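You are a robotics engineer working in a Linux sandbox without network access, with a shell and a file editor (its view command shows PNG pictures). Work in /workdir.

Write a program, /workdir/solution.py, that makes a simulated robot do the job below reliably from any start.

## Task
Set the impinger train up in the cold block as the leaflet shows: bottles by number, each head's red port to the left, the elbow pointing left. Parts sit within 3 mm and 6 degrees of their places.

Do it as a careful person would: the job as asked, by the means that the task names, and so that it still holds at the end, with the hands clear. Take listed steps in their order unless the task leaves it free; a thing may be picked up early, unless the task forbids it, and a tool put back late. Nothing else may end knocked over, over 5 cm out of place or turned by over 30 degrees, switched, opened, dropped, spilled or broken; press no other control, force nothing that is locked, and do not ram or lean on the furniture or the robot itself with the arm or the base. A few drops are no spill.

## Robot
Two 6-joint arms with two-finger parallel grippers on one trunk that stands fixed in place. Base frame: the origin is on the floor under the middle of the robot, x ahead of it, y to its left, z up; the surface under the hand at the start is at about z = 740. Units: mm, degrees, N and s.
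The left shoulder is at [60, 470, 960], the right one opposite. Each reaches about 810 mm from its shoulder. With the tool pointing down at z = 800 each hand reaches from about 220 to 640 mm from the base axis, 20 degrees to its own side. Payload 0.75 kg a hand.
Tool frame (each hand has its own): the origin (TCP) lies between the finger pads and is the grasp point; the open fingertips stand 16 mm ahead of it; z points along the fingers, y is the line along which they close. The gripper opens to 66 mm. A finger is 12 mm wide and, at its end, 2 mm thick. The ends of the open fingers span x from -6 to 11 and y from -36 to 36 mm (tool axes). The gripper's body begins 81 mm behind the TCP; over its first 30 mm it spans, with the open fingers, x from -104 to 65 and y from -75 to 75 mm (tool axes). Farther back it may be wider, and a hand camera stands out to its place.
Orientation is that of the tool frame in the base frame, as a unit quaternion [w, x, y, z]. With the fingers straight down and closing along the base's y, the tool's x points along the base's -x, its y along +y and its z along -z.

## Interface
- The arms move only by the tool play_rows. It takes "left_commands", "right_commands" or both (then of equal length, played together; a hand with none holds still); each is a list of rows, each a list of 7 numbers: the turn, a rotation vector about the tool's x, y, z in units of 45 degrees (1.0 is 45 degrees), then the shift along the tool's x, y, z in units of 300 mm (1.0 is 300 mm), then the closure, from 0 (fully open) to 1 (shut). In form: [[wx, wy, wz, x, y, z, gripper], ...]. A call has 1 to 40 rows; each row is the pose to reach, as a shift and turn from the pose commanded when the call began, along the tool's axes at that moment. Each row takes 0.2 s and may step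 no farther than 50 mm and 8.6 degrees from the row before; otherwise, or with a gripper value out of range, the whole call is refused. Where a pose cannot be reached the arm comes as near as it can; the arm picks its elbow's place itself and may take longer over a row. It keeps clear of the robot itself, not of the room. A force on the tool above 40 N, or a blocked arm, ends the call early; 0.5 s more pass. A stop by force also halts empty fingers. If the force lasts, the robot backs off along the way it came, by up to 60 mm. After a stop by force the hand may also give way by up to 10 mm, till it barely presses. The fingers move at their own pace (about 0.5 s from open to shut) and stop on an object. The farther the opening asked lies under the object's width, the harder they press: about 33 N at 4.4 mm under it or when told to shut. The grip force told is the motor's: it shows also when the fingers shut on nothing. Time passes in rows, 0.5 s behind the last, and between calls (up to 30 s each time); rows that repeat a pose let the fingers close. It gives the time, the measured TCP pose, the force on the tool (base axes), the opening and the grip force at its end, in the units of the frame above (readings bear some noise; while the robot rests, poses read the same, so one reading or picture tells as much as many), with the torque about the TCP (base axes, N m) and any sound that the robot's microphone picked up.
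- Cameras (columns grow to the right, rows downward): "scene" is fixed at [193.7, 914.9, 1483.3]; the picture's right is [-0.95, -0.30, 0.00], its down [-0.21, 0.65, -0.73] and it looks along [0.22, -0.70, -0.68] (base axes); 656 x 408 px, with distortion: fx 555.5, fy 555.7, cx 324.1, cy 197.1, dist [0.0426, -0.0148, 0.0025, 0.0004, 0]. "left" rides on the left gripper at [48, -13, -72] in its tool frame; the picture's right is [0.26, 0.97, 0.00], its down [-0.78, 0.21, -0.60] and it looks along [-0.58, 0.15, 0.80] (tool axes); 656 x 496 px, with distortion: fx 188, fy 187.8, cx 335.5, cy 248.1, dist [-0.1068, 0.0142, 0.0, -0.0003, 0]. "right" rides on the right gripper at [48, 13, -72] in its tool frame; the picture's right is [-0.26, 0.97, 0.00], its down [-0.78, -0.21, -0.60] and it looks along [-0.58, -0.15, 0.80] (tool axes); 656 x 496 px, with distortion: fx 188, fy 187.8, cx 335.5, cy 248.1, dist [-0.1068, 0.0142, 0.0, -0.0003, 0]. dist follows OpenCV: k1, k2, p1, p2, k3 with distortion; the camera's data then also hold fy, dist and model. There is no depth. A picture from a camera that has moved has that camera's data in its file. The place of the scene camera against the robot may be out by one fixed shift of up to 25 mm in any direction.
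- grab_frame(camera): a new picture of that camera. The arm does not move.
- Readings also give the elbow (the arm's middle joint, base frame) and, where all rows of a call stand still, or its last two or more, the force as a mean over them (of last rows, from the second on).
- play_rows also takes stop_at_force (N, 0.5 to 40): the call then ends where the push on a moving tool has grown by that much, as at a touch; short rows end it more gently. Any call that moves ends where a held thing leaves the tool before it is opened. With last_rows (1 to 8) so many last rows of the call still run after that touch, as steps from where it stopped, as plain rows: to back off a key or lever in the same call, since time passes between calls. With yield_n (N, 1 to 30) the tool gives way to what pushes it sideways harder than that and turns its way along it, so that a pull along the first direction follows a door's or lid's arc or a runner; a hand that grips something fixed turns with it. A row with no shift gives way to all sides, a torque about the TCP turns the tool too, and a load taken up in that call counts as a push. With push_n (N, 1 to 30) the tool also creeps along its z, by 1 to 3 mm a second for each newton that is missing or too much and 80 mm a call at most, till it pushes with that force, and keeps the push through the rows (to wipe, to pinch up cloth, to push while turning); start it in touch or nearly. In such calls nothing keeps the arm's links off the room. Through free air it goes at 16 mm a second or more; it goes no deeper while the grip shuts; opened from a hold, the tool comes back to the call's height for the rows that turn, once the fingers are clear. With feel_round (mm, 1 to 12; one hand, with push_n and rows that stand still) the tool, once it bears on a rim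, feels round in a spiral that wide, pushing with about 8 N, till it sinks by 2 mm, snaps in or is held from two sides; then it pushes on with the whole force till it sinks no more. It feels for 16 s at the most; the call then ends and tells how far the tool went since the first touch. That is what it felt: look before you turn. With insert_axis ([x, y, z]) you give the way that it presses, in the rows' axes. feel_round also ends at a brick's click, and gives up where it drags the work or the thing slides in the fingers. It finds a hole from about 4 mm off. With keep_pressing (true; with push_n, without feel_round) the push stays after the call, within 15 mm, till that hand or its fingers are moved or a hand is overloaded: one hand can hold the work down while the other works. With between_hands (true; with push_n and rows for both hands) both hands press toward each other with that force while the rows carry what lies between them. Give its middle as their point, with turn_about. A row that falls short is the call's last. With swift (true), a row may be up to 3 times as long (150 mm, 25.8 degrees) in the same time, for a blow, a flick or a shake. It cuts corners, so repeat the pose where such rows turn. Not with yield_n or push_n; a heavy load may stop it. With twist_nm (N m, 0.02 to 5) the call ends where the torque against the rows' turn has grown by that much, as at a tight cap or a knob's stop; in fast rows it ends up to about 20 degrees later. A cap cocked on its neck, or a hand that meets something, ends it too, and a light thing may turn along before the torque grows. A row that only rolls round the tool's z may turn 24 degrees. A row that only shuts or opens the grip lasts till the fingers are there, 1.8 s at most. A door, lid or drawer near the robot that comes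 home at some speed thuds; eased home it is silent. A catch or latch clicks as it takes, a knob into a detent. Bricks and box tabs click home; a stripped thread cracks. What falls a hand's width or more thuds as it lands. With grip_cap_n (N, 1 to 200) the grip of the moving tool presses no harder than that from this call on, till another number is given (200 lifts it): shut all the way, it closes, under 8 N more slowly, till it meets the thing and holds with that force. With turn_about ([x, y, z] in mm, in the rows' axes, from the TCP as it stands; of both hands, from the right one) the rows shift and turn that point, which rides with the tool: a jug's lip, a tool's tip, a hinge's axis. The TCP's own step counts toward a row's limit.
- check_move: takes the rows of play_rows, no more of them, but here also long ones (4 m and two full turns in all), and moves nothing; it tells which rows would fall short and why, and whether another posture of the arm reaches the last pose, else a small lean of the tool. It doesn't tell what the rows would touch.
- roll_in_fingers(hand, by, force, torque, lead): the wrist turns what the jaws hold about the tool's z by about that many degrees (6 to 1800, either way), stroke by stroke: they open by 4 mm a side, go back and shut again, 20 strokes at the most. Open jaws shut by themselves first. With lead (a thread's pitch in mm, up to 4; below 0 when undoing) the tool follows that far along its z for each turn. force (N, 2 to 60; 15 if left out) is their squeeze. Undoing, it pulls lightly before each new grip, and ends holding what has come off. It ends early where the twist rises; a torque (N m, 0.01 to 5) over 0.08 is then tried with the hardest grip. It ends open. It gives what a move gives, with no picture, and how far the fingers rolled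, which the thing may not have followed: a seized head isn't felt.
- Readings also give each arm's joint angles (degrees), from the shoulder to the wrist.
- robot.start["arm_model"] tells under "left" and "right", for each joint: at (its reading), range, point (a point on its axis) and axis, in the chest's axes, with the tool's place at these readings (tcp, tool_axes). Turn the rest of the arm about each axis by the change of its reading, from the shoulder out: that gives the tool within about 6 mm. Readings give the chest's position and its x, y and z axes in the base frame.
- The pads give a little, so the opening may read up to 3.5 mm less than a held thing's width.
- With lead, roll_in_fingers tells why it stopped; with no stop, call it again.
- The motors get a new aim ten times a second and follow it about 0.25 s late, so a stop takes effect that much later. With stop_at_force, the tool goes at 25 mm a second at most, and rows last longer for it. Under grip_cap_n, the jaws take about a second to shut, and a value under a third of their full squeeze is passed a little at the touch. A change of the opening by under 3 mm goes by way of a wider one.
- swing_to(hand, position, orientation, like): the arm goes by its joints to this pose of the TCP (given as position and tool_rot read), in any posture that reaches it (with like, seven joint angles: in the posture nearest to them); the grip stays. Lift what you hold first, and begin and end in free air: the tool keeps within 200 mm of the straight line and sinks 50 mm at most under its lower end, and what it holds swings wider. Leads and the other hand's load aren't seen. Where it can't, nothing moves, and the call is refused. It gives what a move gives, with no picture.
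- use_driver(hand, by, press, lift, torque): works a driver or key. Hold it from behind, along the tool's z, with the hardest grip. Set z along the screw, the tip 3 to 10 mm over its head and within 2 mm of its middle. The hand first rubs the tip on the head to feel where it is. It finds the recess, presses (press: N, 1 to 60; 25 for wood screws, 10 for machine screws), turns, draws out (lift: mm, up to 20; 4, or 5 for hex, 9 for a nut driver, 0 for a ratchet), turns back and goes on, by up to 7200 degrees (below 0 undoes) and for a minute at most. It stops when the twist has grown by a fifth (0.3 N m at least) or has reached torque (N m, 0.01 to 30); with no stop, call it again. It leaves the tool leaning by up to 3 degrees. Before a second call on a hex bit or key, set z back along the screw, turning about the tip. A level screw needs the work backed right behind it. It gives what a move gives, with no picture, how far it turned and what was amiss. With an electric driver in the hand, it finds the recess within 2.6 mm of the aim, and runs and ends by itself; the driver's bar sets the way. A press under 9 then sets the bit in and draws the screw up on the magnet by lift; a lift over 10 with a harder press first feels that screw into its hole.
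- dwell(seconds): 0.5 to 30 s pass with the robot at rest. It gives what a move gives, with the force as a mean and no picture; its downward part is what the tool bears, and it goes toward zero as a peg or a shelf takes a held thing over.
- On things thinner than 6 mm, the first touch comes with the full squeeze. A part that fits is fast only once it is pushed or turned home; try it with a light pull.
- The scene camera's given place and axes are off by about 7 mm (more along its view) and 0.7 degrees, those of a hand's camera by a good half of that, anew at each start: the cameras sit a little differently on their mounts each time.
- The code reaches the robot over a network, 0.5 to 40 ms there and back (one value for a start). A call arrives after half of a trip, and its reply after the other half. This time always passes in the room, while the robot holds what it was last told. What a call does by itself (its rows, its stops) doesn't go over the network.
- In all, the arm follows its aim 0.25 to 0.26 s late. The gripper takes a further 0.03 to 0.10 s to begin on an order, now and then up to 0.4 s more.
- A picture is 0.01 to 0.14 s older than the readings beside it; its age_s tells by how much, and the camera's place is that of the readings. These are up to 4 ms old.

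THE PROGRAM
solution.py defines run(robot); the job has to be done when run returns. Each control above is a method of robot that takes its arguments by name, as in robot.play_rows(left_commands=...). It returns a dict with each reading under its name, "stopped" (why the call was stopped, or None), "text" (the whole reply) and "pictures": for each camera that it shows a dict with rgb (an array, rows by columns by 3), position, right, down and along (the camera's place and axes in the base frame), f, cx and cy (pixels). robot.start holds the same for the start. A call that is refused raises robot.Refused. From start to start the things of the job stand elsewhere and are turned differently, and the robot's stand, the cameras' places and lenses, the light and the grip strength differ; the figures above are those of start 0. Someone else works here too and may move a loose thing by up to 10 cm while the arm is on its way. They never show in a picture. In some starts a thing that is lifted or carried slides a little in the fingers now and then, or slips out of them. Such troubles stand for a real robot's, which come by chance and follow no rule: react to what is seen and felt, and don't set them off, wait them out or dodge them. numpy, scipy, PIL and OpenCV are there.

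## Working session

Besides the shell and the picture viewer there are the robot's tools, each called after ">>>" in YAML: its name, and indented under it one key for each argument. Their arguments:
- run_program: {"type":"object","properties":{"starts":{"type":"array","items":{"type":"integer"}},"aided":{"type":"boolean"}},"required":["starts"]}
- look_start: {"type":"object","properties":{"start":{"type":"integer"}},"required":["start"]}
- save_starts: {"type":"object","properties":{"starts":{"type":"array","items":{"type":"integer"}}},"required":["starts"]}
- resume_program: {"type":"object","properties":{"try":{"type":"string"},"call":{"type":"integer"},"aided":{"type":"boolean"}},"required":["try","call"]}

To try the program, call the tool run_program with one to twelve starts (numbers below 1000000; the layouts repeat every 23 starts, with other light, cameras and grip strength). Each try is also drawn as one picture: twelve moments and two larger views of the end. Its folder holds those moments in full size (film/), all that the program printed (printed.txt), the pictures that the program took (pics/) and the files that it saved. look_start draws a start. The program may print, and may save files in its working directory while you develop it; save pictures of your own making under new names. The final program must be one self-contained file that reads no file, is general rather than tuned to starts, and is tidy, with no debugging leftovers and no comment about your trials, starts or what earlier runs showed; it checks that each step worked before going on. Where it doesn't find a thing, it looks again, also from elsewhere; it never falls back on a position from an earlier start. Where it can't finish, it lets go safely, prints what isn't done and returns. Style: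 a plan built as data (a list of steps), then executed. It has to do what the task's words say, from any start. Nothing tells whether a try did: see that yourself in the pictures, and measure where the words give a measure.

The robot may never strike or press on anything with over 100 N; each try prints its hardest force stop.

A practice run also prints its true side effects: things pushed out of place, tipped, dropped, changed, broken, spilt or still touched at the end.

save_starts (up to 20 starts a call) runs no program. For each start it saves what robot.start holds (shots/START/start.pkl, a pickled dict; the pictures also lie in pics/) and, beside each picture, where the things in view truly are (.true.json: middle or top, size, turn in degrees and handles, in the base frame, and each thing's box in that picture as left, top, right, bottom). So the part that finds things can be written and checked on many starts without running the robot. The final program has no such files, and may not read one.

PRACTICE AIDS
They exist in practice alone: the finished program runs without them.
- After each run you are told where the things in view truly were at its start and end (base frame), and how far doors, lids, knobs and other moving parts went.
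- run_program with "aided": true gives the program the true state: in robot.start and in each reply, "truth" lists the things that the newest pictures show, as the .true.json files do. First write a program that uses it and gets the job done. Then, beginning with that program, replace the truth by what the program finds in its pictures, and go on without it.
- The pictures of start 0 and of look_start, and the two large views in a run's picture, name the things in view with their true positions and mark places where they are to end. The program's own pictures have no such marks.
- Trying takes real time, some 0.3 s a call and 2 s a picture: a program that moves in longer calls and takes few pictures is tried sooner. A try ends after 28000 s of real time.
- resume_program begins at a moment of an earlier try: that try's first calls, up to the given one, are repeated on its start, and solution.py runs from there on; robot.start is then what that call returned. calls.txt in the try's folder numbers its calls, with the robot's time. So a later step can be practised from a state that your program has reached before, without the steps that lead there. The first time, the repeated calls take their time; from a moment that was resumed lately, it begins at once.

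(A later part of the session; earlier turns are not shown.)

>>> run_program:
  starts: [49,96,81,65,68,67,79,62,87,72,74,78]
  aided: true

```text
start 49: the program ran to its end; ended at 1210 s after 629 calls; force stops 0; side effects: none; picture: runs/033_start49/film.png
truly, at the start (base frame, mm): cold block middle [533.0, 145.0, 763.0], turned 92.0 degrees; red impinger bottle middle [321.0, 398.0, 790.0], turned 127.0 degrees; yellow impinger bottle middle [414.0, 324.0, 790.0], turned -114.0 degrees; green impinger bottle middle [324.0, 307.0, 790.0], turned -59.0 degrees; purple impinger bottle middle [443.0, 401.0, 790.0], turned 139.0 degrees; impinger head middle [378.0, 36.0, 756.0], turned 88.0 degrees; impinger head middle [436.0, -60.0, 804.0], turned -90.0 degrees; impinger head middle [510.0, -60.0, 804.0], turned -90.0 degrees; impinger head middle [646.0, -84.0, 756.0], turned 102.0 degrees; bridge tube middle [518.0, -149.0, 773.0], turned -30.0 degrees; bridge tube middle [390.0, -327.0, 765.0], turned -150.0 degrees; bridge tube middle [713.0, -221.0, 765.0], turned -5.0 degrees; inlet elbow middle [360.0, -177.0, 767.0], turned 58.0 degrees; drying tube middle [485.0, -261.0, 780.0], turned 157.0 degrees; ice pack middle [547.0, 467.0, 777.0], turned -140.0 degrees; ice pack middle [650.0, 343.0, 777.0], turned 79.0 degrees
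truly, at the end (base frame, mm): cold block middle [533.0, 145.0, 763.0], turned 92.0 degrees; red impinger bottle middle [559.0, 40.0, 800.0], turned -130.0 degrees; yellow impinger bottle middle [556.0, 111.0, 800.0], turned -15.0 degrees; green impinger bottle middle [553.0, 180.0, 800.0], turned -11.0 degrees; purple impinger bottle middle [551.0, 250.0, 800.0], turned 156.0 degrees; impinger head middle [559.0, 41.0, 822.0], turned 90.0 degrees; impinger head middle [556.0, 111.0, 822.0], turned 91.0 degrees; impinger head middle [553.0, 180.0, 822.0], turned 92.0 degrees; impinger head middle [551.0, 250.0, 822.0], turned 92.0 degrees; bridge tube middle [553.0, 215.0, 889.0], turned -88.0 degrees; bridge tube middle [558.0, 76.0, 889.0], turned -88.0 degrees; bridge tube middle [555.0, 145.0, 889.0], turned -87.0 degrees; inlet elbow middle [560.0, 20.0, 883.0], turned 94.0 degrees; drying tube middle [551.0, 263.0, 904.0], turned 133.0 degrees; ice pack middle [501.0, 74.0, 787.0], turned -88.0 degrees; ice pack middle [496.0, 214.0, 787.0], turned -88.0 degrees
drying tube onto head 4: the drying tube has moved
drying tube onto head 4: the drying tube doesn't sit in the fingers as it did
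DONE
t 1210.2 cpu 180

start 96: the program ran to its end; ended at 1831 s after 923 calls; force stops 0; side effects: none; picture: runs/033_start96/film.png
truly, at the start (base frame, mm): cold block middle [505.0, 65.0, 763.0], turned -90.0 degrees; red impinger bottle middle [286.0, 237.0, 790.0], turned -31.0 degrees; yellow impinger bottle middle [456.0, 279.0, 790.0], turned -9.0 degrees; green impinger bottle middle [370.0, 183.0, 790.0], turned 19.0 degrees; purple impinger bottle middle [571.0, 465.0, 790.0], turned -142.0 degrees; impinger head middle [297.0, -148.0, 756.0], turned -31.0 degrees; impinger head middle [402.0, -76.0, 754.0], turned 5.0 degrees; impinger head middle [510.0, -160.0, 804.0], turned -90.0 degrees; impinger head middle [638.0, -106.0, 756.0], turned -130.0 degrees; bridge tube middle [322.0, 67.0, 765.0], turned 39.0 degrees; bridge tube middle [621.0, -363.0, 765.0], turned 172.0 degrees; bridge tube middle [581.0, -193.0, 752.0], turned 10.0 degrees; inlet elbow middle [374.0, -368.0, 759.0], turned 13.0 degrees; drying tube middle [724.0, -155.0, 780.0], turned 99.0 degrees; ice pack middle [596.0, 366.0, 777.0], turned 4.0 degrees; ice pack middle [657.0, 182.0, 777.0], turned 108.0 degrees
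truly, at the end (base frame, mm): cold block middle [505.0, 65.0, 763.0], turned -90.0 degrees; red impinger bottle middle [483.0, 170.0, 800.0], turned -23.0 degrees; yellow impinger bottle middle [483.0, 100.0, 800.0], turned 127.0 degrees; green impinger bottle middle [483.0, 30.0, 800.0], turned 109.0 degrees; purple impinger bottle middle [483.0, -40.0, 800.0], turned -96.0 degrees; impinger head middle [484.0, 30.0, 822.0], turned -88.0 degrees; impinger head middle [483.0, 100.0, 822.0], turned -93.0 degrees; impinger head middle [483.0, 169.0, 822.0], turned -88.0 degrees; impinger head middle [483.0, -41.0, 822.0], turned -91.0 degrees; bridge tube middle [483.0, 135.0, 889.0], turned 91.0 degrees; bridge tube middle [483.0, 65.0, 889.0], turned -89.0 degrees; bridge tube middle [484.0, -5.0, 889.0], turned -91.0 degrees; inlet elbow middle [483.0, 190.0, 883.0], turned -90.0 degrees; drying tube middle [482.0, -52.0, 904.0], turned 146.0 degrees; ice pack middle [540.0, 134.0, 787.0], turned -90.0 degrees; ice pack middle [539.0, -5.0, 787.0], turned 90.0 degrees
ice pack into slot 2: the left arm stopped: stopped in row 6 (left hand): the held thing left the tool; the commanded pose is now the measured one
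ice pack into slot 2: the ice pack can't be lined up
head onto bottle 2: the right arm stopped: stopped in row 7 (right hand): the held thing left the tool; the commanded pose is now the measured one
head onto bottle 2: the head has moved
the bridge is gone from where it was
head onto bottle 4: the head doesn't sit in the fingers as it did
bridge from head 3 to head 4: the bridge is not to be seen where it was
the bridge is gone from where it was
elbow onto head 1: the elbow doesn't sit right
DONE
t 1830.5 cpu 235

start 81: the program ran to its end; ended at 1153 s after 591 calls; force stops 0; side effects: none; picture: runs/033_start81/film.png
truly, at the start (base frame, mm): cold block middle [479.0, 95.0, 763.0], turned 5.0 degrees; red impinger bottle middle [308.0, 409.0, 790.0], turned -19.0 degrees; yellow impinger bottle middle [432.0, 302.0, 790.0], turned 115.0 degrees; green impinger bottle middle [311.0, 255.0, 790.0], turned -119.0 degrees; purple impinger bottle middle [373.0, 469.0, 790.0], turned 86.0 degrees; impinger head middle [335.0, -116.0, 756.0], turned -19.0 degrees; impinger head middle [473.0, -135.0, 804.0], turned -94.0 degrees; impinger head middle [514.0, -56.0, 756.0], turned -153.0 degrees; impinger head middle [609.0, -66.0, 756.0], turned 43.0 degrees; bridge tube middle [650.0, -243.0, 773.0], turned 2.0 degrees; bridge tube middle [531.0, -225.0, 773.0], turned 146.0 degrees; bridge tube middle [453.0, -332.0, 765.0], turned 23.0 degrees; inlet elbow middle [375.0, -352.0, 759.0], turned -164.0 degrees; drying tube middle [584.0, -380.0, 780.0], turned -42.0 degrees; ice pack middle [553.0, 343.0, 777.0], turned -66.0 degrees; ice pack middle [692.0, 362.0, 777.0], turned 41.0 degrees
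truly, at the end (base frame, mm): cold block middle [479.0, 95.0, 763.0], turned 5.0 degrees; red impinger bottle middle [376.0, 63.0, 800.0], turned 3.0 degrees; yellow impinger bottle middle [446.0, 70.0, 800.0], turned 124.0 degrees; green impinger bottle middle [516.0, 76.0, 800.0], turned 170.0 degrees; purple impinger bottle middle [586.0, 82.0, 800.0], turned 153.0 degrees; impinger head middle [446.0, 70.0, 822.0], turned 5.0 degrees; impinger head middle [376.0, 63.0, 822.0], turned 6.0 degrees; impinger head middle [516.0, 76.0, 822.0], turned 7.0 degrees; impinger head middle [585.0, 82.0, 822.0], turned 4.0 degrees; bridge tube middle [481.0, 73.0, 889.0], turned 5.0 degrees; bridge tube middle [550.0, 79.0, 889.0], turned -176.0 degrees; bridge tube middle [411.0, 67.0, 889.0], turned 5.0 degrees; inlet elbow middle [354.0, 61.0, 883.0], turned 5.0 degrees; drying tube middle [598.0, 83.0, 904.0], turned -39.0 degrees; ice pack middle [406.0, 122.0, 787.0], turned 5.0 degrees; ice pack middle [546.0, 135.0, 787.0], turned 5.0 degrees
head onto bottle 4: the head has escaped the fingers
DONE
t 1153.4 cpu 169

start 65: the program ran to its end; ended at 1188 s after 631 calls; force stops 0; side effects: none; picture: runs/033_start65/film.png
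truly, at the start (base frame, mm): cold block middle [505.0, -35.0, 763.0], turned -90.0 degrees; red impinger bottle middle [362.0, 352.0, 790.0], turned -109.0 degrees; yellow impinger bottle middle [584.0, 225.0, 790.0], turned -108.0 degrees; green impinger bottle middle [349.0, 92.0, 790.0], turned 61.0 degrees; purple impinger bottle middle [390.0, 230.0, 790.0], turned -167.0 degrees; impinger head middle [362.0, -193.0, 756.0], turned -119.0 degrees; impinger head middle [393.0, -125.0, 756.0], turned 165.0 degrees; impinger head middle [510.0, -260.0, 805.0], turned -90.0 degrees; impinger head middle [627.0, -206.0, 756.0], turned -83.0 degrees; bridge tube middle [708.0, -416.0, 765.0], turned -127.0 degrees; bridge tube middle [383.0, -490.0, 765.0], turned -143.0 degrees; bridge tube middle [414.0, -418.0, 770.0], turned 67.0 degrees; inlet elbow middle [325.0, -325.0, 767.0], turned -87.0 degrees; drying tube middle [759.0, -326.0, 780.0], turned 66.0 degrees; ice pack middle [354.0, -12.0, 777.0], turned 27.0 degrees; ice pack middle [469.0, 343.0, 777.0], turned -146.0 degrees
truly, at the end (base frame, mm): cold block middle [505.0, -35.0, 763.0], turned -90.0 degrees; red impinger bottle middle [483.0, 70.0, 800.0], turned -152.0 degrees; yellow impinger bottle middle [483.0, 1.0, 800.0], turned -159.0 degrees; green impinger bottle middle [483.0, -70.0, 800.0], turned 44.0 degrees; purple impinger bottle middle [483.0, -140.0, 800.0], turned 96.0 degrees; impinger head middle [484.0, -70.0, 822.0], turned -88.0 degrees; impinger head middle [483.0, 1.0, 822.0], turned -90.0 degrees; impinger head middle [483.0, 71.0, 822.0], turned -90.0 degrees; impinger head middle [484.0, -140.0, 822.0], turned -91.0 degrees; bridge tube middle [484.0, -105.0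, 889.0], turned -90.0 degrees; bridge tube middle [483.0, 36.0, 889.0], turned 91.0 degrees; bridge tube middle [483.0, -34.0, 889.0], turned -90.0 degrees; inlet elbow middle [483.0, 92.0, 883.0], turned -92.0 degrees; drying tube middle [484.0, -152.0, 904.0], turned 131.0 degrees; ice pack middle [540.0, -105.0, 787.0], turned 90.0 degrees; ice pack middle [539.0, 35.0, 787.0], turned -90.0 degrees
ice pack into slot 2: the ice pack doesn't sit in the fingers as it did
head onto bottle 2: the head doesn't sit in the fingers as it did
head onto bottle 4: the head doesn't sit right
DONE
t 1188.4 cpu 153

start 68: the program ran to its end; ended at 1399 s after 723 calls; force stops 0; side effects: none; picture: runs/033_start68/film.png
truly, at the start (base frame, mm): cold block middle [489.0, -35.0, 763.0], turned -90.0 degrees; red impinger bottle middle [345.0, 364.0, 790.0], turned -68.0 degrees; yellow impinger bottle middle [384.0, 251.0, 790.0], turned 70.0 degrees; green impinger bottle middle [410.0, 180.0, 790.0], turned -88.0 degrees; purple impinger bottle middle [496.0, 348.0, 790.0], turned 28.0 degrees; impinger head middle [329.0, -149.0, 756.0], turned -63.0 degrees; impinger head middle [439.0, -265.0, 804.0], turned -88.0 degrees; impinger head middle [513.0, -262.0, 804.0], turned -88.0 degrees; impinger head middle [651.0, -257.0, 756.0], turned 177.0 degrees; bridge tube middle [618.0, -162.0, 765.0], turned 99.0 degrees; bridge tube middle [591.0, -374.0, 773.0], turned -43.0 degrees; bridge tube middle [555.0, -456.0, 770.0], turned -128.0 degrees; inlet elbow middle [314.0, -331.0, 759.0], turned 173.0 degrees; drying tube middle [723.0, -392.0, 780.0], turned 171.0 degrees; ice pack middle [351.0, 52.0, 777.0], turned 178.0 degrees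; ice pack middle [562.0, 249.0, 777.0], turned -102.0 degrees
truly, at the end (base frame, mm): cold block middle [489.0, -35.0, 763.0], turned -90.0 degrees; red impinger bottle middle [466.0, 70.0, 800.0], turned -36.0 degrees; yellow impinger bottle middle [467.0, 1.0, 800.0], turned 77.0 degrees; green impinger bottle middle [467.0, -70.0, 800.0], turned 176.0 degrees; purple impinger bottle middle [467.0, -140.0, 800.0], turned 90.0 degrees; impinger head middle [467.0, -69.0, 822.0], turned -93.0 degrees; impinger head middle [467.0, 71.0, 822.0], turned -89.0 degrees; impinger head middle [467.0, 1.0, 822.0], turned -93.0 degrees; impinger head middle [468.0, -140.0, 822.0], turned -89.0 degrees; bridge tube middle [467.0, -105.0, 889.0], turned 91.0 degrees; bridge tube middle [467.0, -35.0, 889.0], turned -88.0 degrees; bridge tube middle [467.0, 36.0, 889.0], turned -89.0 degrees; inlet elbow middle [467.0, 92.0, 883.0], turned -92.0 degrees; drying tube middle [468.0, -152.0, 904.0], turned -131.0 degrees; ice pack middle [522.0, 36.0, 787.0], turned 90.0 degrees; ice pack middle [523.0, -104.0, 787.0], turned -90.0 degrees
ice pack into slot 2: the ice pack can't be lined up
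bottle 3 into well 3: the left arm stopped: stopped in row 6 (left hand): the held thing left the tool; the commanded pose is now the measured one
head onto bottle 2: the head has slipped
head onto bottle 2: the head didn't go in
head onto bottle 3: the head has moved
head onto bottle 3: the head has moved
head onto bottle 3: the head has moved
head onto bottle 3: the head has moved
head onto bottle 3: the head has moved
head onto bottle 4: the head has moved
head onto bottle 4: the head doesn't sit in the fingers as it did
elbow onto head 1: the elbow doesn't sit in the fingers as it did
DONE
t 1399.0 cpu 185

start 67: the program ran to its end; ended at 1028 s after 554 calls; force stops 0; side effects: none; picture: runs/033_start67/film.png
truly, at the start (base frame, mm): cold block middle [442.0, 104.0, 763.0], turned 179.0 degrees; red impinger bottle middle [304.0, 455.0, 790.0], turned 116.0 degrees; yellow impinger bottle middle [506.0, 222.0, 790.0], turned 167.0 degrees; green impinger bottle middle [330.0, 220.0, 790.0], turned -96.0 degrees; purple impinger bottle middle [370.0, 364.0, 790.0], turned 173.0 degrees; impinger head middle [332.0, -55.0, 756.0], turned 110.0 degrees; impinger head middle [419.0, -89.0, 756.0], turned -84.0 degrees; impinger head middle [439.0, -174.0, 804.0], turned -89.0 degrees; impinger head middle [597.0, -37.0, 756.0], turned 25.0 degrees; bridge tube middle [668.0, -197.0, 765.0], turned -64.0 degrees; bridge tube middle [525.0, -52.0, 765.0], turned 21.0 degrees; bridge tube middle [354.0, -393.0, 765.0], turned -60.0 degrees; inlet elbow middle [307.0, -271.0, 767.0], turned 86.0 degrees; drying tube middle [625.0, -355.0, 780.0], turned -136.0 degrees; ice pack middle [530.0, 294.0, 777.0], turned 154.0 degrees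; ice pack middle [551.0, 467.0, 777.0], turned -83.0 degrees
truly, at the end (base frame, mm): cold block middle [442.0, 104.0, 763.0], turned 179.0 degrees; red impinger bottle middle [548.0, 125.0, 800.0], turned 83.0 degrees; yellow impinger bottle middle [478.0, 126.0, 800.0], turned -73.0 degrees; green impinger bottle middle [407.0, 127.0, 800.0], turned 70.0 degrees; purple impinger bottle middle [338.0, 129.0, 800.0], turned 100.0 degrees; impinger head middle [478.0, 126.0, 822.0], turned 179.0 degrees; impinger head middle [407.0, 127.0, 822.0], turned -179.0 degrees; impinger head middle [548.0, 125.0, 822.0], turned -179.0 degrees; impinger head middle [337.0, 129.0, 822.0], turned 178.0 degrees; bridge tube middle [372.0, 127.0, 889.0], turned -1.0 degrees; bridge tube middle [442.0, 126.0, 889.0], turned -1.0 degrees; bridge tube middle [512.0, 125.0, 889.0], turned 179.0 degrees; inlet elbow middle [568.0, 124.0, 883.0], turned 178.0 degrees; drying tube middle [325.0, 129.0, 904.0], turned -46.0 degrees; ice pack middle [371.0, 72.0, 787.0], turned 179.0 degrees; ice pack middle [511.0, 70.0, 787.0], turned 179.0 degrees
head onto bottle 1: found no clear path for the left arm
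elbow onto head 1: the elbow is not to be seen where it was
DONE
t 1028.0 cpu 134

start 79: the program ran to its end; ended at 1082 s after 570 calls; force stops 0; side effects: none; picture: runs/033_start79/film.png
truly, at the start (base frame, mm): cold block middle [433.0, 92.0, 763.0], turned -97.0 degrees; red impinger bottle middle [275.0, 381.0, 790.0], turned 140.0 degrees; yellow impinger bottle middle [367.0, 347.0, 790.0], turned -51.0 degrees; green impinger bottle middle [304.0, 202.0, 790.0], turned -174.0 degrees; purple impinger bottle middle [281.0, 464.0, 790.0], turned 84.0 degrees; impinger head middle [363.0, -118.0, 804.0], turned -89.0 degrees; impinger head middle [437.0, -118.0, 804.0], turned -89.0 degrees; impinger head middle [511.0, -117.0, 804.0], turned -89.0 degrees; impinger head middle [626.0, -52.0, 756.0], turned 70.0 degrees; bridge tube middle [361.0, -372.0, 765.0], turned -32.0 degrees; bridge tube middle [290.0, 27.0, 765.0], turned -132.0 degrees; bridge tube middle [421.0, -219.0, 773.0], turned 178.0 degrees; inlet elbow middle [292.0, -217.0, 767.0], turned -95.0 degrees; drying tube middle [590.0, 37.0, 780.0], turned -119.0 degrees; ice pack middle [607.0, 254.0, 777.0], turned -152.0 degrees; ice pack middle [502.0, 360.0, 777.0], turned -119.0 degrees
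truly, at the end (base frame, mm): cold block middle [433.0, 92.0, 763.0], turned -97.0 degrees; red impinger bottle middle [425.0, 199.0, 800.0], turned 48.0 degrees; yellow impinger bottle middle [416.0, 129.0, 800.0], turned -9.0 degrees; green impinger bottle middle [407.0, 60.0, 800.0], turned -142.0 degrees; purple impinger bottle middle [398.0, -10.0, 800.0], turned 122.0 degrees; impinger head middle [425.0, 199.0, 822.0], turned -97.0 degrees; impinger head middle [407.0, 60.0, 822.0], turned -96.0 degrees; impinger head middle [416.0, 129.0, 822.0], turned -98.0 degrees; impinger head middle [399.0, -9.0, 822.0], turned -97.0 degrees; bridge tube middle [412.0, 94.0, 889.0], turned 83.0 degrees; bridge tube middle [421.0, 164.0, 889.0], turned -97.0 degrees; bridge tube middle [403.0, 25.0, 889.0], turned 82.0 degrees; inlet elbow middle [428.0, 220.0, 883.0], turned -100.0 degrees; drying tube middle [398.0, -21.0, 904.0], turned -175.0 degrees; ice pack middle [459.0, 18.0, 787.0], turned 83.0 degrees; ice pack middle [476.0, 158.0, 787.0], turned 83.0 degrees
head onto bottle 4: the head has moved
DONE
t 1082.2 cpu 183

start 62: the program ran to its end; ended at 1037 s after 576 calls; force stops 0; side effects: none; picture: runs/033_start62/film.png
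truly, at the start (base frame, mm): cold block middle [465.0, 104.0, 763.0], turned -90.0 degrees; red impinger bottle middle [296.0, 496.0, 790.0], turned 42.0 degrees; yellow impinger bottle middle [448.0, 379.0, 790.0], turned -107.0 degrees; green impinger bottle middle [278.0, 342.0, 790.0], turned 119.0 degrees; purple impinger bottle middle [312.0, 409.0, 790.0], turned 8.0 degrees; impinger head middle [310.0, -43.0, 756.0], turned 103.0 degrees; impinger head middle [401.0, -124.0, 804.0], turned -89.0 degrees; impinger head middle [475.0, -123.0, 804.0], turned -89.0 degrees; impinger head middle [549.0, -122.0, 804.0], turned -89.0 degrees; bridge tube middle [663.0, -123.0, 765.0], turned 48.0 degrees; bridge tube middle [368.0, -234.0, 773.0], turned -170.0 degrees; bridge tube middle [394.0, -385.0, 765.0], turned -177.0 degrees; inlet elbow middle [321.0, -296.0, 759.0], turned -24.0 degrees; drying tube middle [516.0, -337.0, 780.0], turned 77.0 degrees; ice pack middle [358.0, 201.0, 777.0], turned 107.0 degrees; ice pack middle [574.0, 349.0, 777.0], turned 9.0 degrees
truly, at the end (base frame, mm): cold block middle [465.0, 104.0, 763.0], turned -90.0 degrees; green impinger bottle middle [443.0, 68.0, 800.0], turned 121.0 degrees; purple impinger bottle middle [443.0, -2.0, 800.0], turned -17.0 degrees; impinger head middle [443.0, -2.0, 822.0], turned -91.0 degrees; impinger head middle [443.0, 69.0, 822.0], turned -90.0 degrees; bridge tube middle [443.0, 33.0, 889.0], turned 90.0 degrees; bridge tube middle [443.0, 104.0, 889.0], turned 90.0 degrees; drying tube middle [443.0, -14.0, 904.0], turned -76.0 degrees; ice pack middle [499.0, 34.0, 787.0], turned 90.0 degrees; ice pack middle [498.0, 173.0, 787.0], turned 90.0 degrees
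bottle 2 into well 2: the left arm stopped: stopped in row 12 (left hand): the held thing left the tool; the commanded pose is now the measured one
bottle 2 into well 2: the left arm stopped: out of reach
bottle 3 into well 3: the left arm stopped: stopped in row 6 (left hand): the held thing left the tool; the commanded pose is now the measured one
DONE
t 1037.4 cpu 142

start 87: the program ran to its end; ended at 1042 s after 567 calls; force stops 0; side effects: none; picture: runs/033_start87/film.png
truly, at the start (base frame, mm): cold block middle [486.0, 14.0, 763.0], turned -90.0 degrees; red impinger bottle middle [419.0, 465.0, 790.0], turned 21.0 degrees; yellow impinger bottle middle [498.0, 223.0, 790.0], turned 24.0 degrees; green impinger bottle middle [414.0, 255.0, 790.0], turned -130.0 degrees; purple impinger bottle middle [510.0, 371.0, 790.0], turned -20.0 degrees; impinger head middle [319.0, -170.0, 756.0], turned 120.0 degrees; impinger head middle [432.0, -216.0, 804.0], turned -83.0 degrees; impinger head middle [506.0, -207.0, 804.0], turned -83.0 degrees; impinger head middle [647.0, -87.0, 756.0], turned -161.0 degrees; bridge tube middle [403.0, -309.0, 773.0], turned -72.0 degrees; bridge tube middle [488.0, -494.0, 765.0], turned -158.0 degrees; bridge tube middle [728.0, -205.0, 765.0], turned 65.0 degrees; inlet elbow middle [328.0, -325.0, 767.0], turned -6.0 degrees; drying tube middle [594.0, -402.0, 780.0], turned 49.0 degrees; ice pack middle [614.0, 302.0, 777.0], turned 9.0 degrees; ice pack middle [358.0, 154.0, 777.0], turned 157.0 degrees
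truly, at the end (base frame, mm): cold block middle [484.0, 16.0, 763.0], turned -90.0 degrees; red impinger bottle middle [462.0, 121.0, 800.0], turned 3.0 degrees; yellow impinger bottle middle [462.0, 51.0, 800.0], turned 60.0 degrees; green impinger bottle middle [462.0, -19.0, 800.0], turned -41.0 degrees; purple impinger bottle middle [462.0, -89.0, 800.0], turned 59.0 degrees; impinger head middle [462.0, -89.0, 822.0], turned -90.0 degrees; impinger head middle [462.0, 121.0, 822.0], turned -92.0 degrees; impinger head middle [462.0, 52.0, 822.0], turned -90.0 degrees; impinger head middle [462.0, -19.0, 822.0], turned -89.0 degrees; bridge tube middle [462.0, 16.0, 889.0], turned -90.0 degrees; bridge tube middle [462.0, 86.0, 889.0], turned -89.0 degrees; bridge tube middle [462.0, -54.0, 889.0], turned 90.0 degrees; inlet elbow middle [463.0, 143.0, 883.0], turned -90.0 degrees; drying tube middle [463.0, -101.0, 904.0], turned -127.0 degrees; ice pack middle [517.0, 87.0, 787.0], turned -90.0 degrees; ice pack middle [518.0, -53.0, 787.0], turned 90.0 degrees
elbow onto head 1: the elbow doesn't sit in the fingers as it did
DONE
t 1041.6 cpu 147

start 72: the program ran to its end; ended at 1172 s after 625 calls; force stops 0; side effects: none; picture: runs/033_start72/film.png
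truly, at the start (base frame, mm): cold block middle [533.0, 145.0, 763.0], turned 92.0 degrees; red impinger bottle middle [321.0, 398.0, 790.0], turned 127.0 degrees; yellow impinger bottle middle [414.0, 324.0, 790.0], turned -114.0 degrees; green impinger bottle middle [324.0, 307.0, 790.0], turned -59.0 degrees; purple impinger bottle middle [443.0, 401.0, 790.0], turned 139.0 degrees; impinger head middle [378.0, 36.0, 756.0], turned 88.0 degrees; impinger head middle [436.0, -60.0, 804.0], turned -90.0 degrees; impinger head middle [510.0, -60.0, 804.0], turned -90.0 degrees; impinger head middle [646.0, -84.0, 756.0], turned 102.0 degrees; bridge tube middle [518.0, -149.0, 773.0], turned -30.0 degrees; bridge tube middle [390.0, -327.0, 765.0], turned -150.0 degrees; bridge tube middle [713.0, -221.0, 765.0], turned -5.0 degrees; inlet elbow middle [360.0, -177.0, 767.0], turned 58.0 degrees; drying tube middle [485.0, -261.0, 780.0], turned 157.0 degrees; ice pack middle [547.0, 467.0, 777.0], turned -140.0 degrees; ice pack middle [650.0, 343.0, 777.0], turned 79.0 degrees
truly, at the end (base frame, mm): cold block middle [533.0, 145.0, 763.0], turned 92.0 degrees; red impinger bottle middle [559.0, 40.0, 800.0], turned -134.0 degrees; yellow impinger bottle middle [556.0, 111.0, 800.0], turned -18.0 degrees; green impinger bottle middle [554.0, 180.0, 800.0], turned 23.0 degrees; purple impinger bottle middle [551.0, 250.0, 800.0], turned 155.0 degrees; impinger head middle [559.0, 41.0, 822.0], turned 89.0 degrees; impinger head middle [556.0, 111.0, 822.0], turned 92.0 degrees; impinger head middle [554.0, 180.0, 822.0], turned 92.0 degrees; impinger head middle [551.0, 250.0, 822.0], turned 92.0 degrees; bridge tube middle [553.0, 215.0, 889.0], turned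 -87.0 degrees; bridge tube middle [558.0, 76.0, 889.0], turned -86.0 degrees; bridge tube middle [555.0, 146.0, 889.0], turned 91.0 degrees; inlet elbow middle [560.0, 20.0, 883.0], turned 95.0 degrees; drying tube middle [551.0, 263.0, 904.0], turned -173.0 degrees; ice pack middle [501.0, 73.0, 787.0], turned -88.0 degrees; ice pack middle [496.0, 213.0, 787.0], turned -88.0 degrees
head onto bottle 1: the head doesn't sit right
drying tube onto head 4: the drying tube didn't go in
DONE
t 1172.2 cpu 166

start 74: the program ran to its end; ended at 1196 s after 600 calls; force stops 0; side effects: none; picture: runs/033_start74/film.png
truly, at the start (base frame, mm): cold block middle [495.0, 120.0, 763.0], turned -33.0 degrees; red impinger bottle middle [351.0, 469.0, 790.0], turned -179.0 degrees; yellow impinger bottle middle [484.0, 347.0, 790.0], turned -31.0 degrees; green impinger bottle middle [345.0, 307.0, 790.0], turned -52.0 degrees; purple impinger bottle middle [575.0, 347.0, 790.0], turned -61.0 degrees; impinger head middle [288.0, -118.0, 756.0], turned 6.0 degrees; impinger head middle [418.0, -63.0, 758.0], turned -158.0 degrees; impinger head middle [561.0, -80.0, 761.0], turned -60.0 degrees; impinger head middle [609.0, -63.0, 758.0], turned 130.0 degrees; bridge tube middle [718.0, -282.0, 765.0], turned -68.0 degrees; bridge tube middle [532.0, -292.0, 765.0], turned 1.0 degrees; bridge tube middle [376.0, -230.0, 773.0], turned 58.0 degrees; inlet elbow middle [294.0, -315.0, 759.0], turned -53.0 degrees; drying tube middle [628.0, -350.0, 780.0], turned 125.0 degrees; ice pack middle [597.0, 485.0, 777.0], turned -173.0 degrees; ice pack middle [642.0, 342.0, 777.0], turned -87.0 degrees
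truly, at the end (base frame, mm): cold block middle [495.0, 120.0, 763.0], turned -33.0 degrees; red impinger bottle middle [395.0, 158.0, 800.0], turned 153.0 degrees; yellow impinger bottle middle [453.0, 120.0, 800.0], turned 79.0 degrees; green impinger bottle middle [513.0, 82.0, 800.0], turned 38.0 degrees; purple impinger bottle middle [572.0, 44.0, 800.0], turned -8.0 degrees; impinger head middle [454.0, 120.0, 822.0], turned -32.0 degrees; impinger head middle [395.0, 158.0, 822.0], turned -30.0 degrees; impinger head middle [572.0, 44.0, 822.0], turned -34.0 degrees; impinger head middle [513.0, 82.0, 822.0], turned -33.0 degrees; bridge tube middle [542.0, 63.0, 889.0], turned -33.0 degrees; bridge tube middle [425.0, 139.0, 889.0], turned -33.0 degrees; bridge tube middle [484.0, 101.0, 889.0], turned -33.0 degrees; drying tube middle [582.0, 37.0, 904.0], turned 82.0 degrees; ice pack middle [455.0, 186.0, 787.0], turned 148.0 degrees; ice pack middle [572.0, 110.0, 787.0], turned -33.0 degrees
head onto bottle 3: the head has moved
elbow onto head 1: the elbow has escaped the fingers
DONE
t 1196.0 cpu 193

start 78: the program ran to its end; ended at 1155 s after 618 calls; force stops 0; side effects: none; picture: runs/033_start78/film.png
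truly, at the start (base frame, mm): cold block middle [566.0, -54.0, 763.0], turned -82.0 degrees; red impinger bottle middle [420.0, 275.0, 790.0], turned -28.0 degrees; yellow impinger bottle middle [433.0, 101.0, 790.0], turned 22.0 degrees; green impinger bottle middle [395.0, 185.0, 790.0], turned -162.0 degrees; purple impinger bottle middle [561.0, 354.0, 790.0], turned 32.0 degrees; impinger head middle [383.0, -147.0, 756.0], turned -5.0 degrees; impinger head middle [474.0, -270.0, 804.0], turned -91.0 degrees; impinger head middle [548.0, -272.0, 804.0], turned -91.0 degrees; impinger head middle [621.0, -273.0, 804.0], turned -91.0 degrees; bridge tube middle [520.0, -469.0, 765.0], turned -97.0 degrees; bridge tube middle [567.0, -377.0, 773.0], turned -158.0 degrees; bridge tube middle [742.0, -460.0, 765.0], turned -29.0 degrees; inlet elbow middle [331.0, -335.0, 746.0], turned -23.0 degrees; drying tube middle [693.0, -204.0, 780.0], turned -171.0 degrees; ice pack middle [395.0, 9.0, 777.0], turned 54.0 degrees; ice pack middle [570.0, 230.0, 777.0], turned -60.0 degrees
truly, at the end (base frame, mm): cold block middle [566.0, -54.0, 763.0], turned -82.0 degrees; red impinger bottle middle [529.0, 47.0, 800.0], turned -8.0 degrees; yellow impinger bottle middle [540.0, -23.0, 800.0], turned 53.0 degrees; green impinger bottle middle [550.0, -92.0, 800.0], turned -141.0 degrees; purple impinger bottle middle [560.0, -161.0, 800.0], turned -7.0 degrees; impinger head middle [560.0, -161.0, 822.0], turned -82.0 degrees; impinger head middle [530.0, 47.0, 822.0], turned -84.0 degrees; impinger head middle [540.0, -22.0, 822.0], turned -80.0 degrees; impinger head middle [549.0, -91.0, 822.0], turned -82.0 degrees; bridge tube middle [534.0, 12.0, 889.0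], turned -81.0 degrees; bridge tube middle [545.0, -57.0, 889.0], turned 97.0 degrees; bridge tube middle [555.0, -126.0, 889.0], turned -81.0 degrees; inlet elbow middle [527.0, 68.0, 883.0], turned -81.0 degrees; drying tube middle [562.0, -173.0, 904.0], turned -90.0 degrees; ice pack middle [610.0, -119.0, 787.0], turned 98.0 degrees; ice pack middle [590.0, 21.0, 787.0], turned -82.0 degrees
bottle 4 into well 4: the bottle 4 doesn't sit in the fingers as it did
bottle 4 into well 4: the left arm stopped: stopped in row 16 (left hand): the held thing left the tool; the commanded pose is now the measured one
head onto bottle 4: the head has moved
DONE
t 1154.7 cpu 134
```

```bash
cd /workdir && export OMP_NUM_THREADS=1 && python sc.py 033 2>&1 | cut -c1-230; grep -H REDISCOVER runs/033_*/diary.txt | cut -c1-110
```

```text
033_start49 worst 1.1 mm 2 deg 
033_start62 worst 1.5 mm 1 deg 
033_start65 worst 1.1 mm 2 deg 
033_start67 worst 1.4 mm 2 deg 
033_start68 worst 1.5 mm 3 deg 
033_start72 worst 1.1 mm 3 deg 
033_start74 worst 2.3 mm 3 deg elbow-126 d2.3 a1 t0
033_start78 worst 1.5 mm 2 deg 
033_start79 worst 1.4 mm 3 deg 
033_start81 worst 1.5 mm 2 deg 
033_start87 worst 1.5 mm 2 deg 
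033_start96 worst 1.5 mm 3 deg 
runs/033_start49/diary.txt: 563.7 #300 REDISCOVER False 0 mm 0 deg 2.5 s
runs/033_start49/diary.txt: 591.7 #309 REDISCOVER True 28 mm 81 deg 2.1 s
runs/033_start49/diary.txt:1120.0 #593 REDISCOVER False 0 mm 0 deg 0.7 s
runs/033_start65/diary.txt: 262.0 #125 REDISCOVER False 0 mm 0 deg 0.9 s
runs/033_start67/diary.txt: 321.9 #178 REDISCOVER False 0 mm 0 deg 1.3 s
runs/033_start68/diary.txt: 528.0 #297 REDISCOVER False 0 mm 0 deg 2.1 s
runs/033_start68/diary.txt: 921.5 #481 REDISCOVER False 0 mm 0 deg 1.6 s
runs/033_start68/diary.txt:1249.2 #656 REDISCOVER False 0 mm 0 deg 0.8 s
runs/033_start72/diary.txt:1086.6 #590 REDISCOVER False 0 mm 0 deg 0.7 s
runs/033_start74/diary.txt: 255.2 #123 REDISCOVER True 45 mm 114 deg 4.2 s
runs/033_start74/diary.txt: 572.0 #288 REDISCOVER True 8 mm 14 deg 5.3 s
runs/033_start74/diary.txt:1022.0 #521 REDISCOVER False 0 mm 0 deg 0.8 s
runs/033_start78/diary.txt: 415.3 #215 REDISCOVER False 0 mm 0 deg 1.7 s
runs/033_start79/diary.txt: 243.7 #105 REDISCOVER False 0 mm 0 deg 1.0 s
runs/033_start79/diary.txt: 620.7 #329 REDISCOVER True 34 mm 105 deg 5.8 s
runs/033_start81/diary.txt: 704.4 #363 REDISCOVER True 12 mm 84 deg 6.0 s
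runs/033_start87/diary.txt: 898.2 #505 REDISCOVER False 0 mm 0 deg 1.0 s
runs/033_start87/diary.txt: 955.2 #531 REDISCOVER False 0 mm 0 deg 1.2 s
runs/033_start96/diary.txt: 864.0 #437 REDISCOVER False 0 mm 0 deg 1.9 s
runs/033_start96/diary.txt:1230.3 #611 REDISCOVER False 0 mm 0 deg 3.1 s
runs/033_start96/diary.txt:1448.7 #729 REDISCOVER False 0 mm 0 deg 1.2 s
runs/033_start96/diary.txt:1689.3 #861 REDISCOVER False 0 mm 0 deg 1.7 s
runs/033_start96/diary.txt:1727.1 #880 REDISCOVER False 0 mm 0 deg 1.1 s
```

```bash
cd /workdir; ls; cat build.py; diff -rq src src_033; cat sc.py
```

```text
a1.py
a10.py
a2.py
a3.py
a4.py
a5.py
a6.py
a7.py
a8.py
a9.py
all1.sh
all2.sh
all3.sh
b1.py
b2.py
b3.py
b4.py
b5.py
b6.py
ba.py
base.py
build.py
c1.py
c2.py
c3.py
c4.py
c5.py
c6.py
c7.py
cam.py
dd.sh
dims.py
dv.py
e.py
e2.py
e3.py
ed.py
f1.py
f2.py
f3.py
f4.py
g1.py
g2.py
g3.py
h1.py
h2.py
h3.py
k1.py
layouts.pkl
lib.py
lk.py
mk.py
mount.pkl
p1.py
p2.py
pics
r1.py
r2.py
r3.py
r4.py
r5.py
r6.py
r7.py
runs
sc.py
scenes
shots
shots007.pkl
sl.py
solution.py
src
src_033
src_ctx10
src_ctx5
src_ctx6
src_ctx7
src_ctx8
src_ctx9
start0
t1.py
t2.py
t3.py
t4.py
t5.py
t6.py
t7.py
t8.py
tr.py
u1.py
u2.py
u3.py
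u4.py
unused.py
v
views007.pkl
vis0.py
w1.py
w10.py
w11.py
w12.py
w13.py
w14.py
w15.py
w16.py
w17.py
w18.py
w19.py
w2.py
w20.py
w21.py
w22.py
w23.py
w24.py
w25.py
w3.py
w4.py
w5.py
w6.py
w7.py
w8.py
w9.py
y1.py
import glob,sys
def text(extra=()):
    return ''.join(open(f).read() for f in sorted(glob.glob('/workdir/src/s[0-9]*.py'))+list(extra))
if __name__=='__main__':
    open('/workdir/lib.py','w').write(text())
    if len(sys.argv)>1:
        open('/workdir/solution.py','w').write(text([a for a in sys.argv[1:] if a!='final']))
"""score aided runs from the last truth seen of each thing"""
import pickle,sys,glob,numpy as np
def score(things):
    b=[t for t in things if t['name']=='cold block'][0]; a=np.radians(b['yaw']); Rm=np.array([[np.cos(a),-np.sin(a)],[np.sin(a),np.cos(a)]]); c=np.array(b['centre'][:2])
    W=[(i-1.5)*70 for i in range(4)]
    want=[('ice pack',x,34,787.5,180) for x in(-70,70)]+[(n+' impinger bottle',x,-22,800,0) for n,x in zip(('red','yellow','green','purple'),W)]+[('impinger head',x,-22,822,360) for x in W]+[('bridge tube',x+35,-22,889,180) for x in W[:3]]+[('inlet elbow',W[0]-21.3,-22,883,360),('drying tube',W[3]+12,-22,904,0)]
    out=[]; worst=[0,0]
    for n,x,y,z,m in want:
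        p=np.r_[c+Rm@[x,y],z]; cs=[(np.linalg.norm(np.array(t['centre'])-p),i) for i,t in enumerate(things) if t['name']==n]
        if not cs or min(cs)[0]>15: out.append('NO '+n.split()[-1]+'%d'%x); continue
        d,t=min(cs)[0],things[min(cs)[1]]; dy=(t['yaw']-b['yaw']+m/2)%m-m/2 if m else 0; an=max(abs(dy),t.get('tilt',0)); worst=np.maximum(worst,[d,an])
        if d>2.1 or an>3.5: out.append('%s%d d%.1f a%.0f t%d'%(n.split()[-1],x,d,dy,t.get('tilt',0)))
    return 'worst %.1f mm %.0f deg '%tuple(worst)+'; '.join(out)
if __name__=='__main__':
  for f in sorted(sum([glob.glob('runs/%s_*'%a) for a in sys.argv[1:]],[])):
    L=pickle.load(open(f+'/log.pkl','rb')); T=[r['truth'] for n,k,r in L if n=='grab_frame' and r.get('truth')][::-1]; things=list(T[0])
    for t in sum(T[1:6],[]):
        if not any(o['name']==t['name'] and np.linalg.norm(np.subtract(o['centre'],t['centre']))<30 for o in things): things.append(t)
    print(f[5:],score(things))
```

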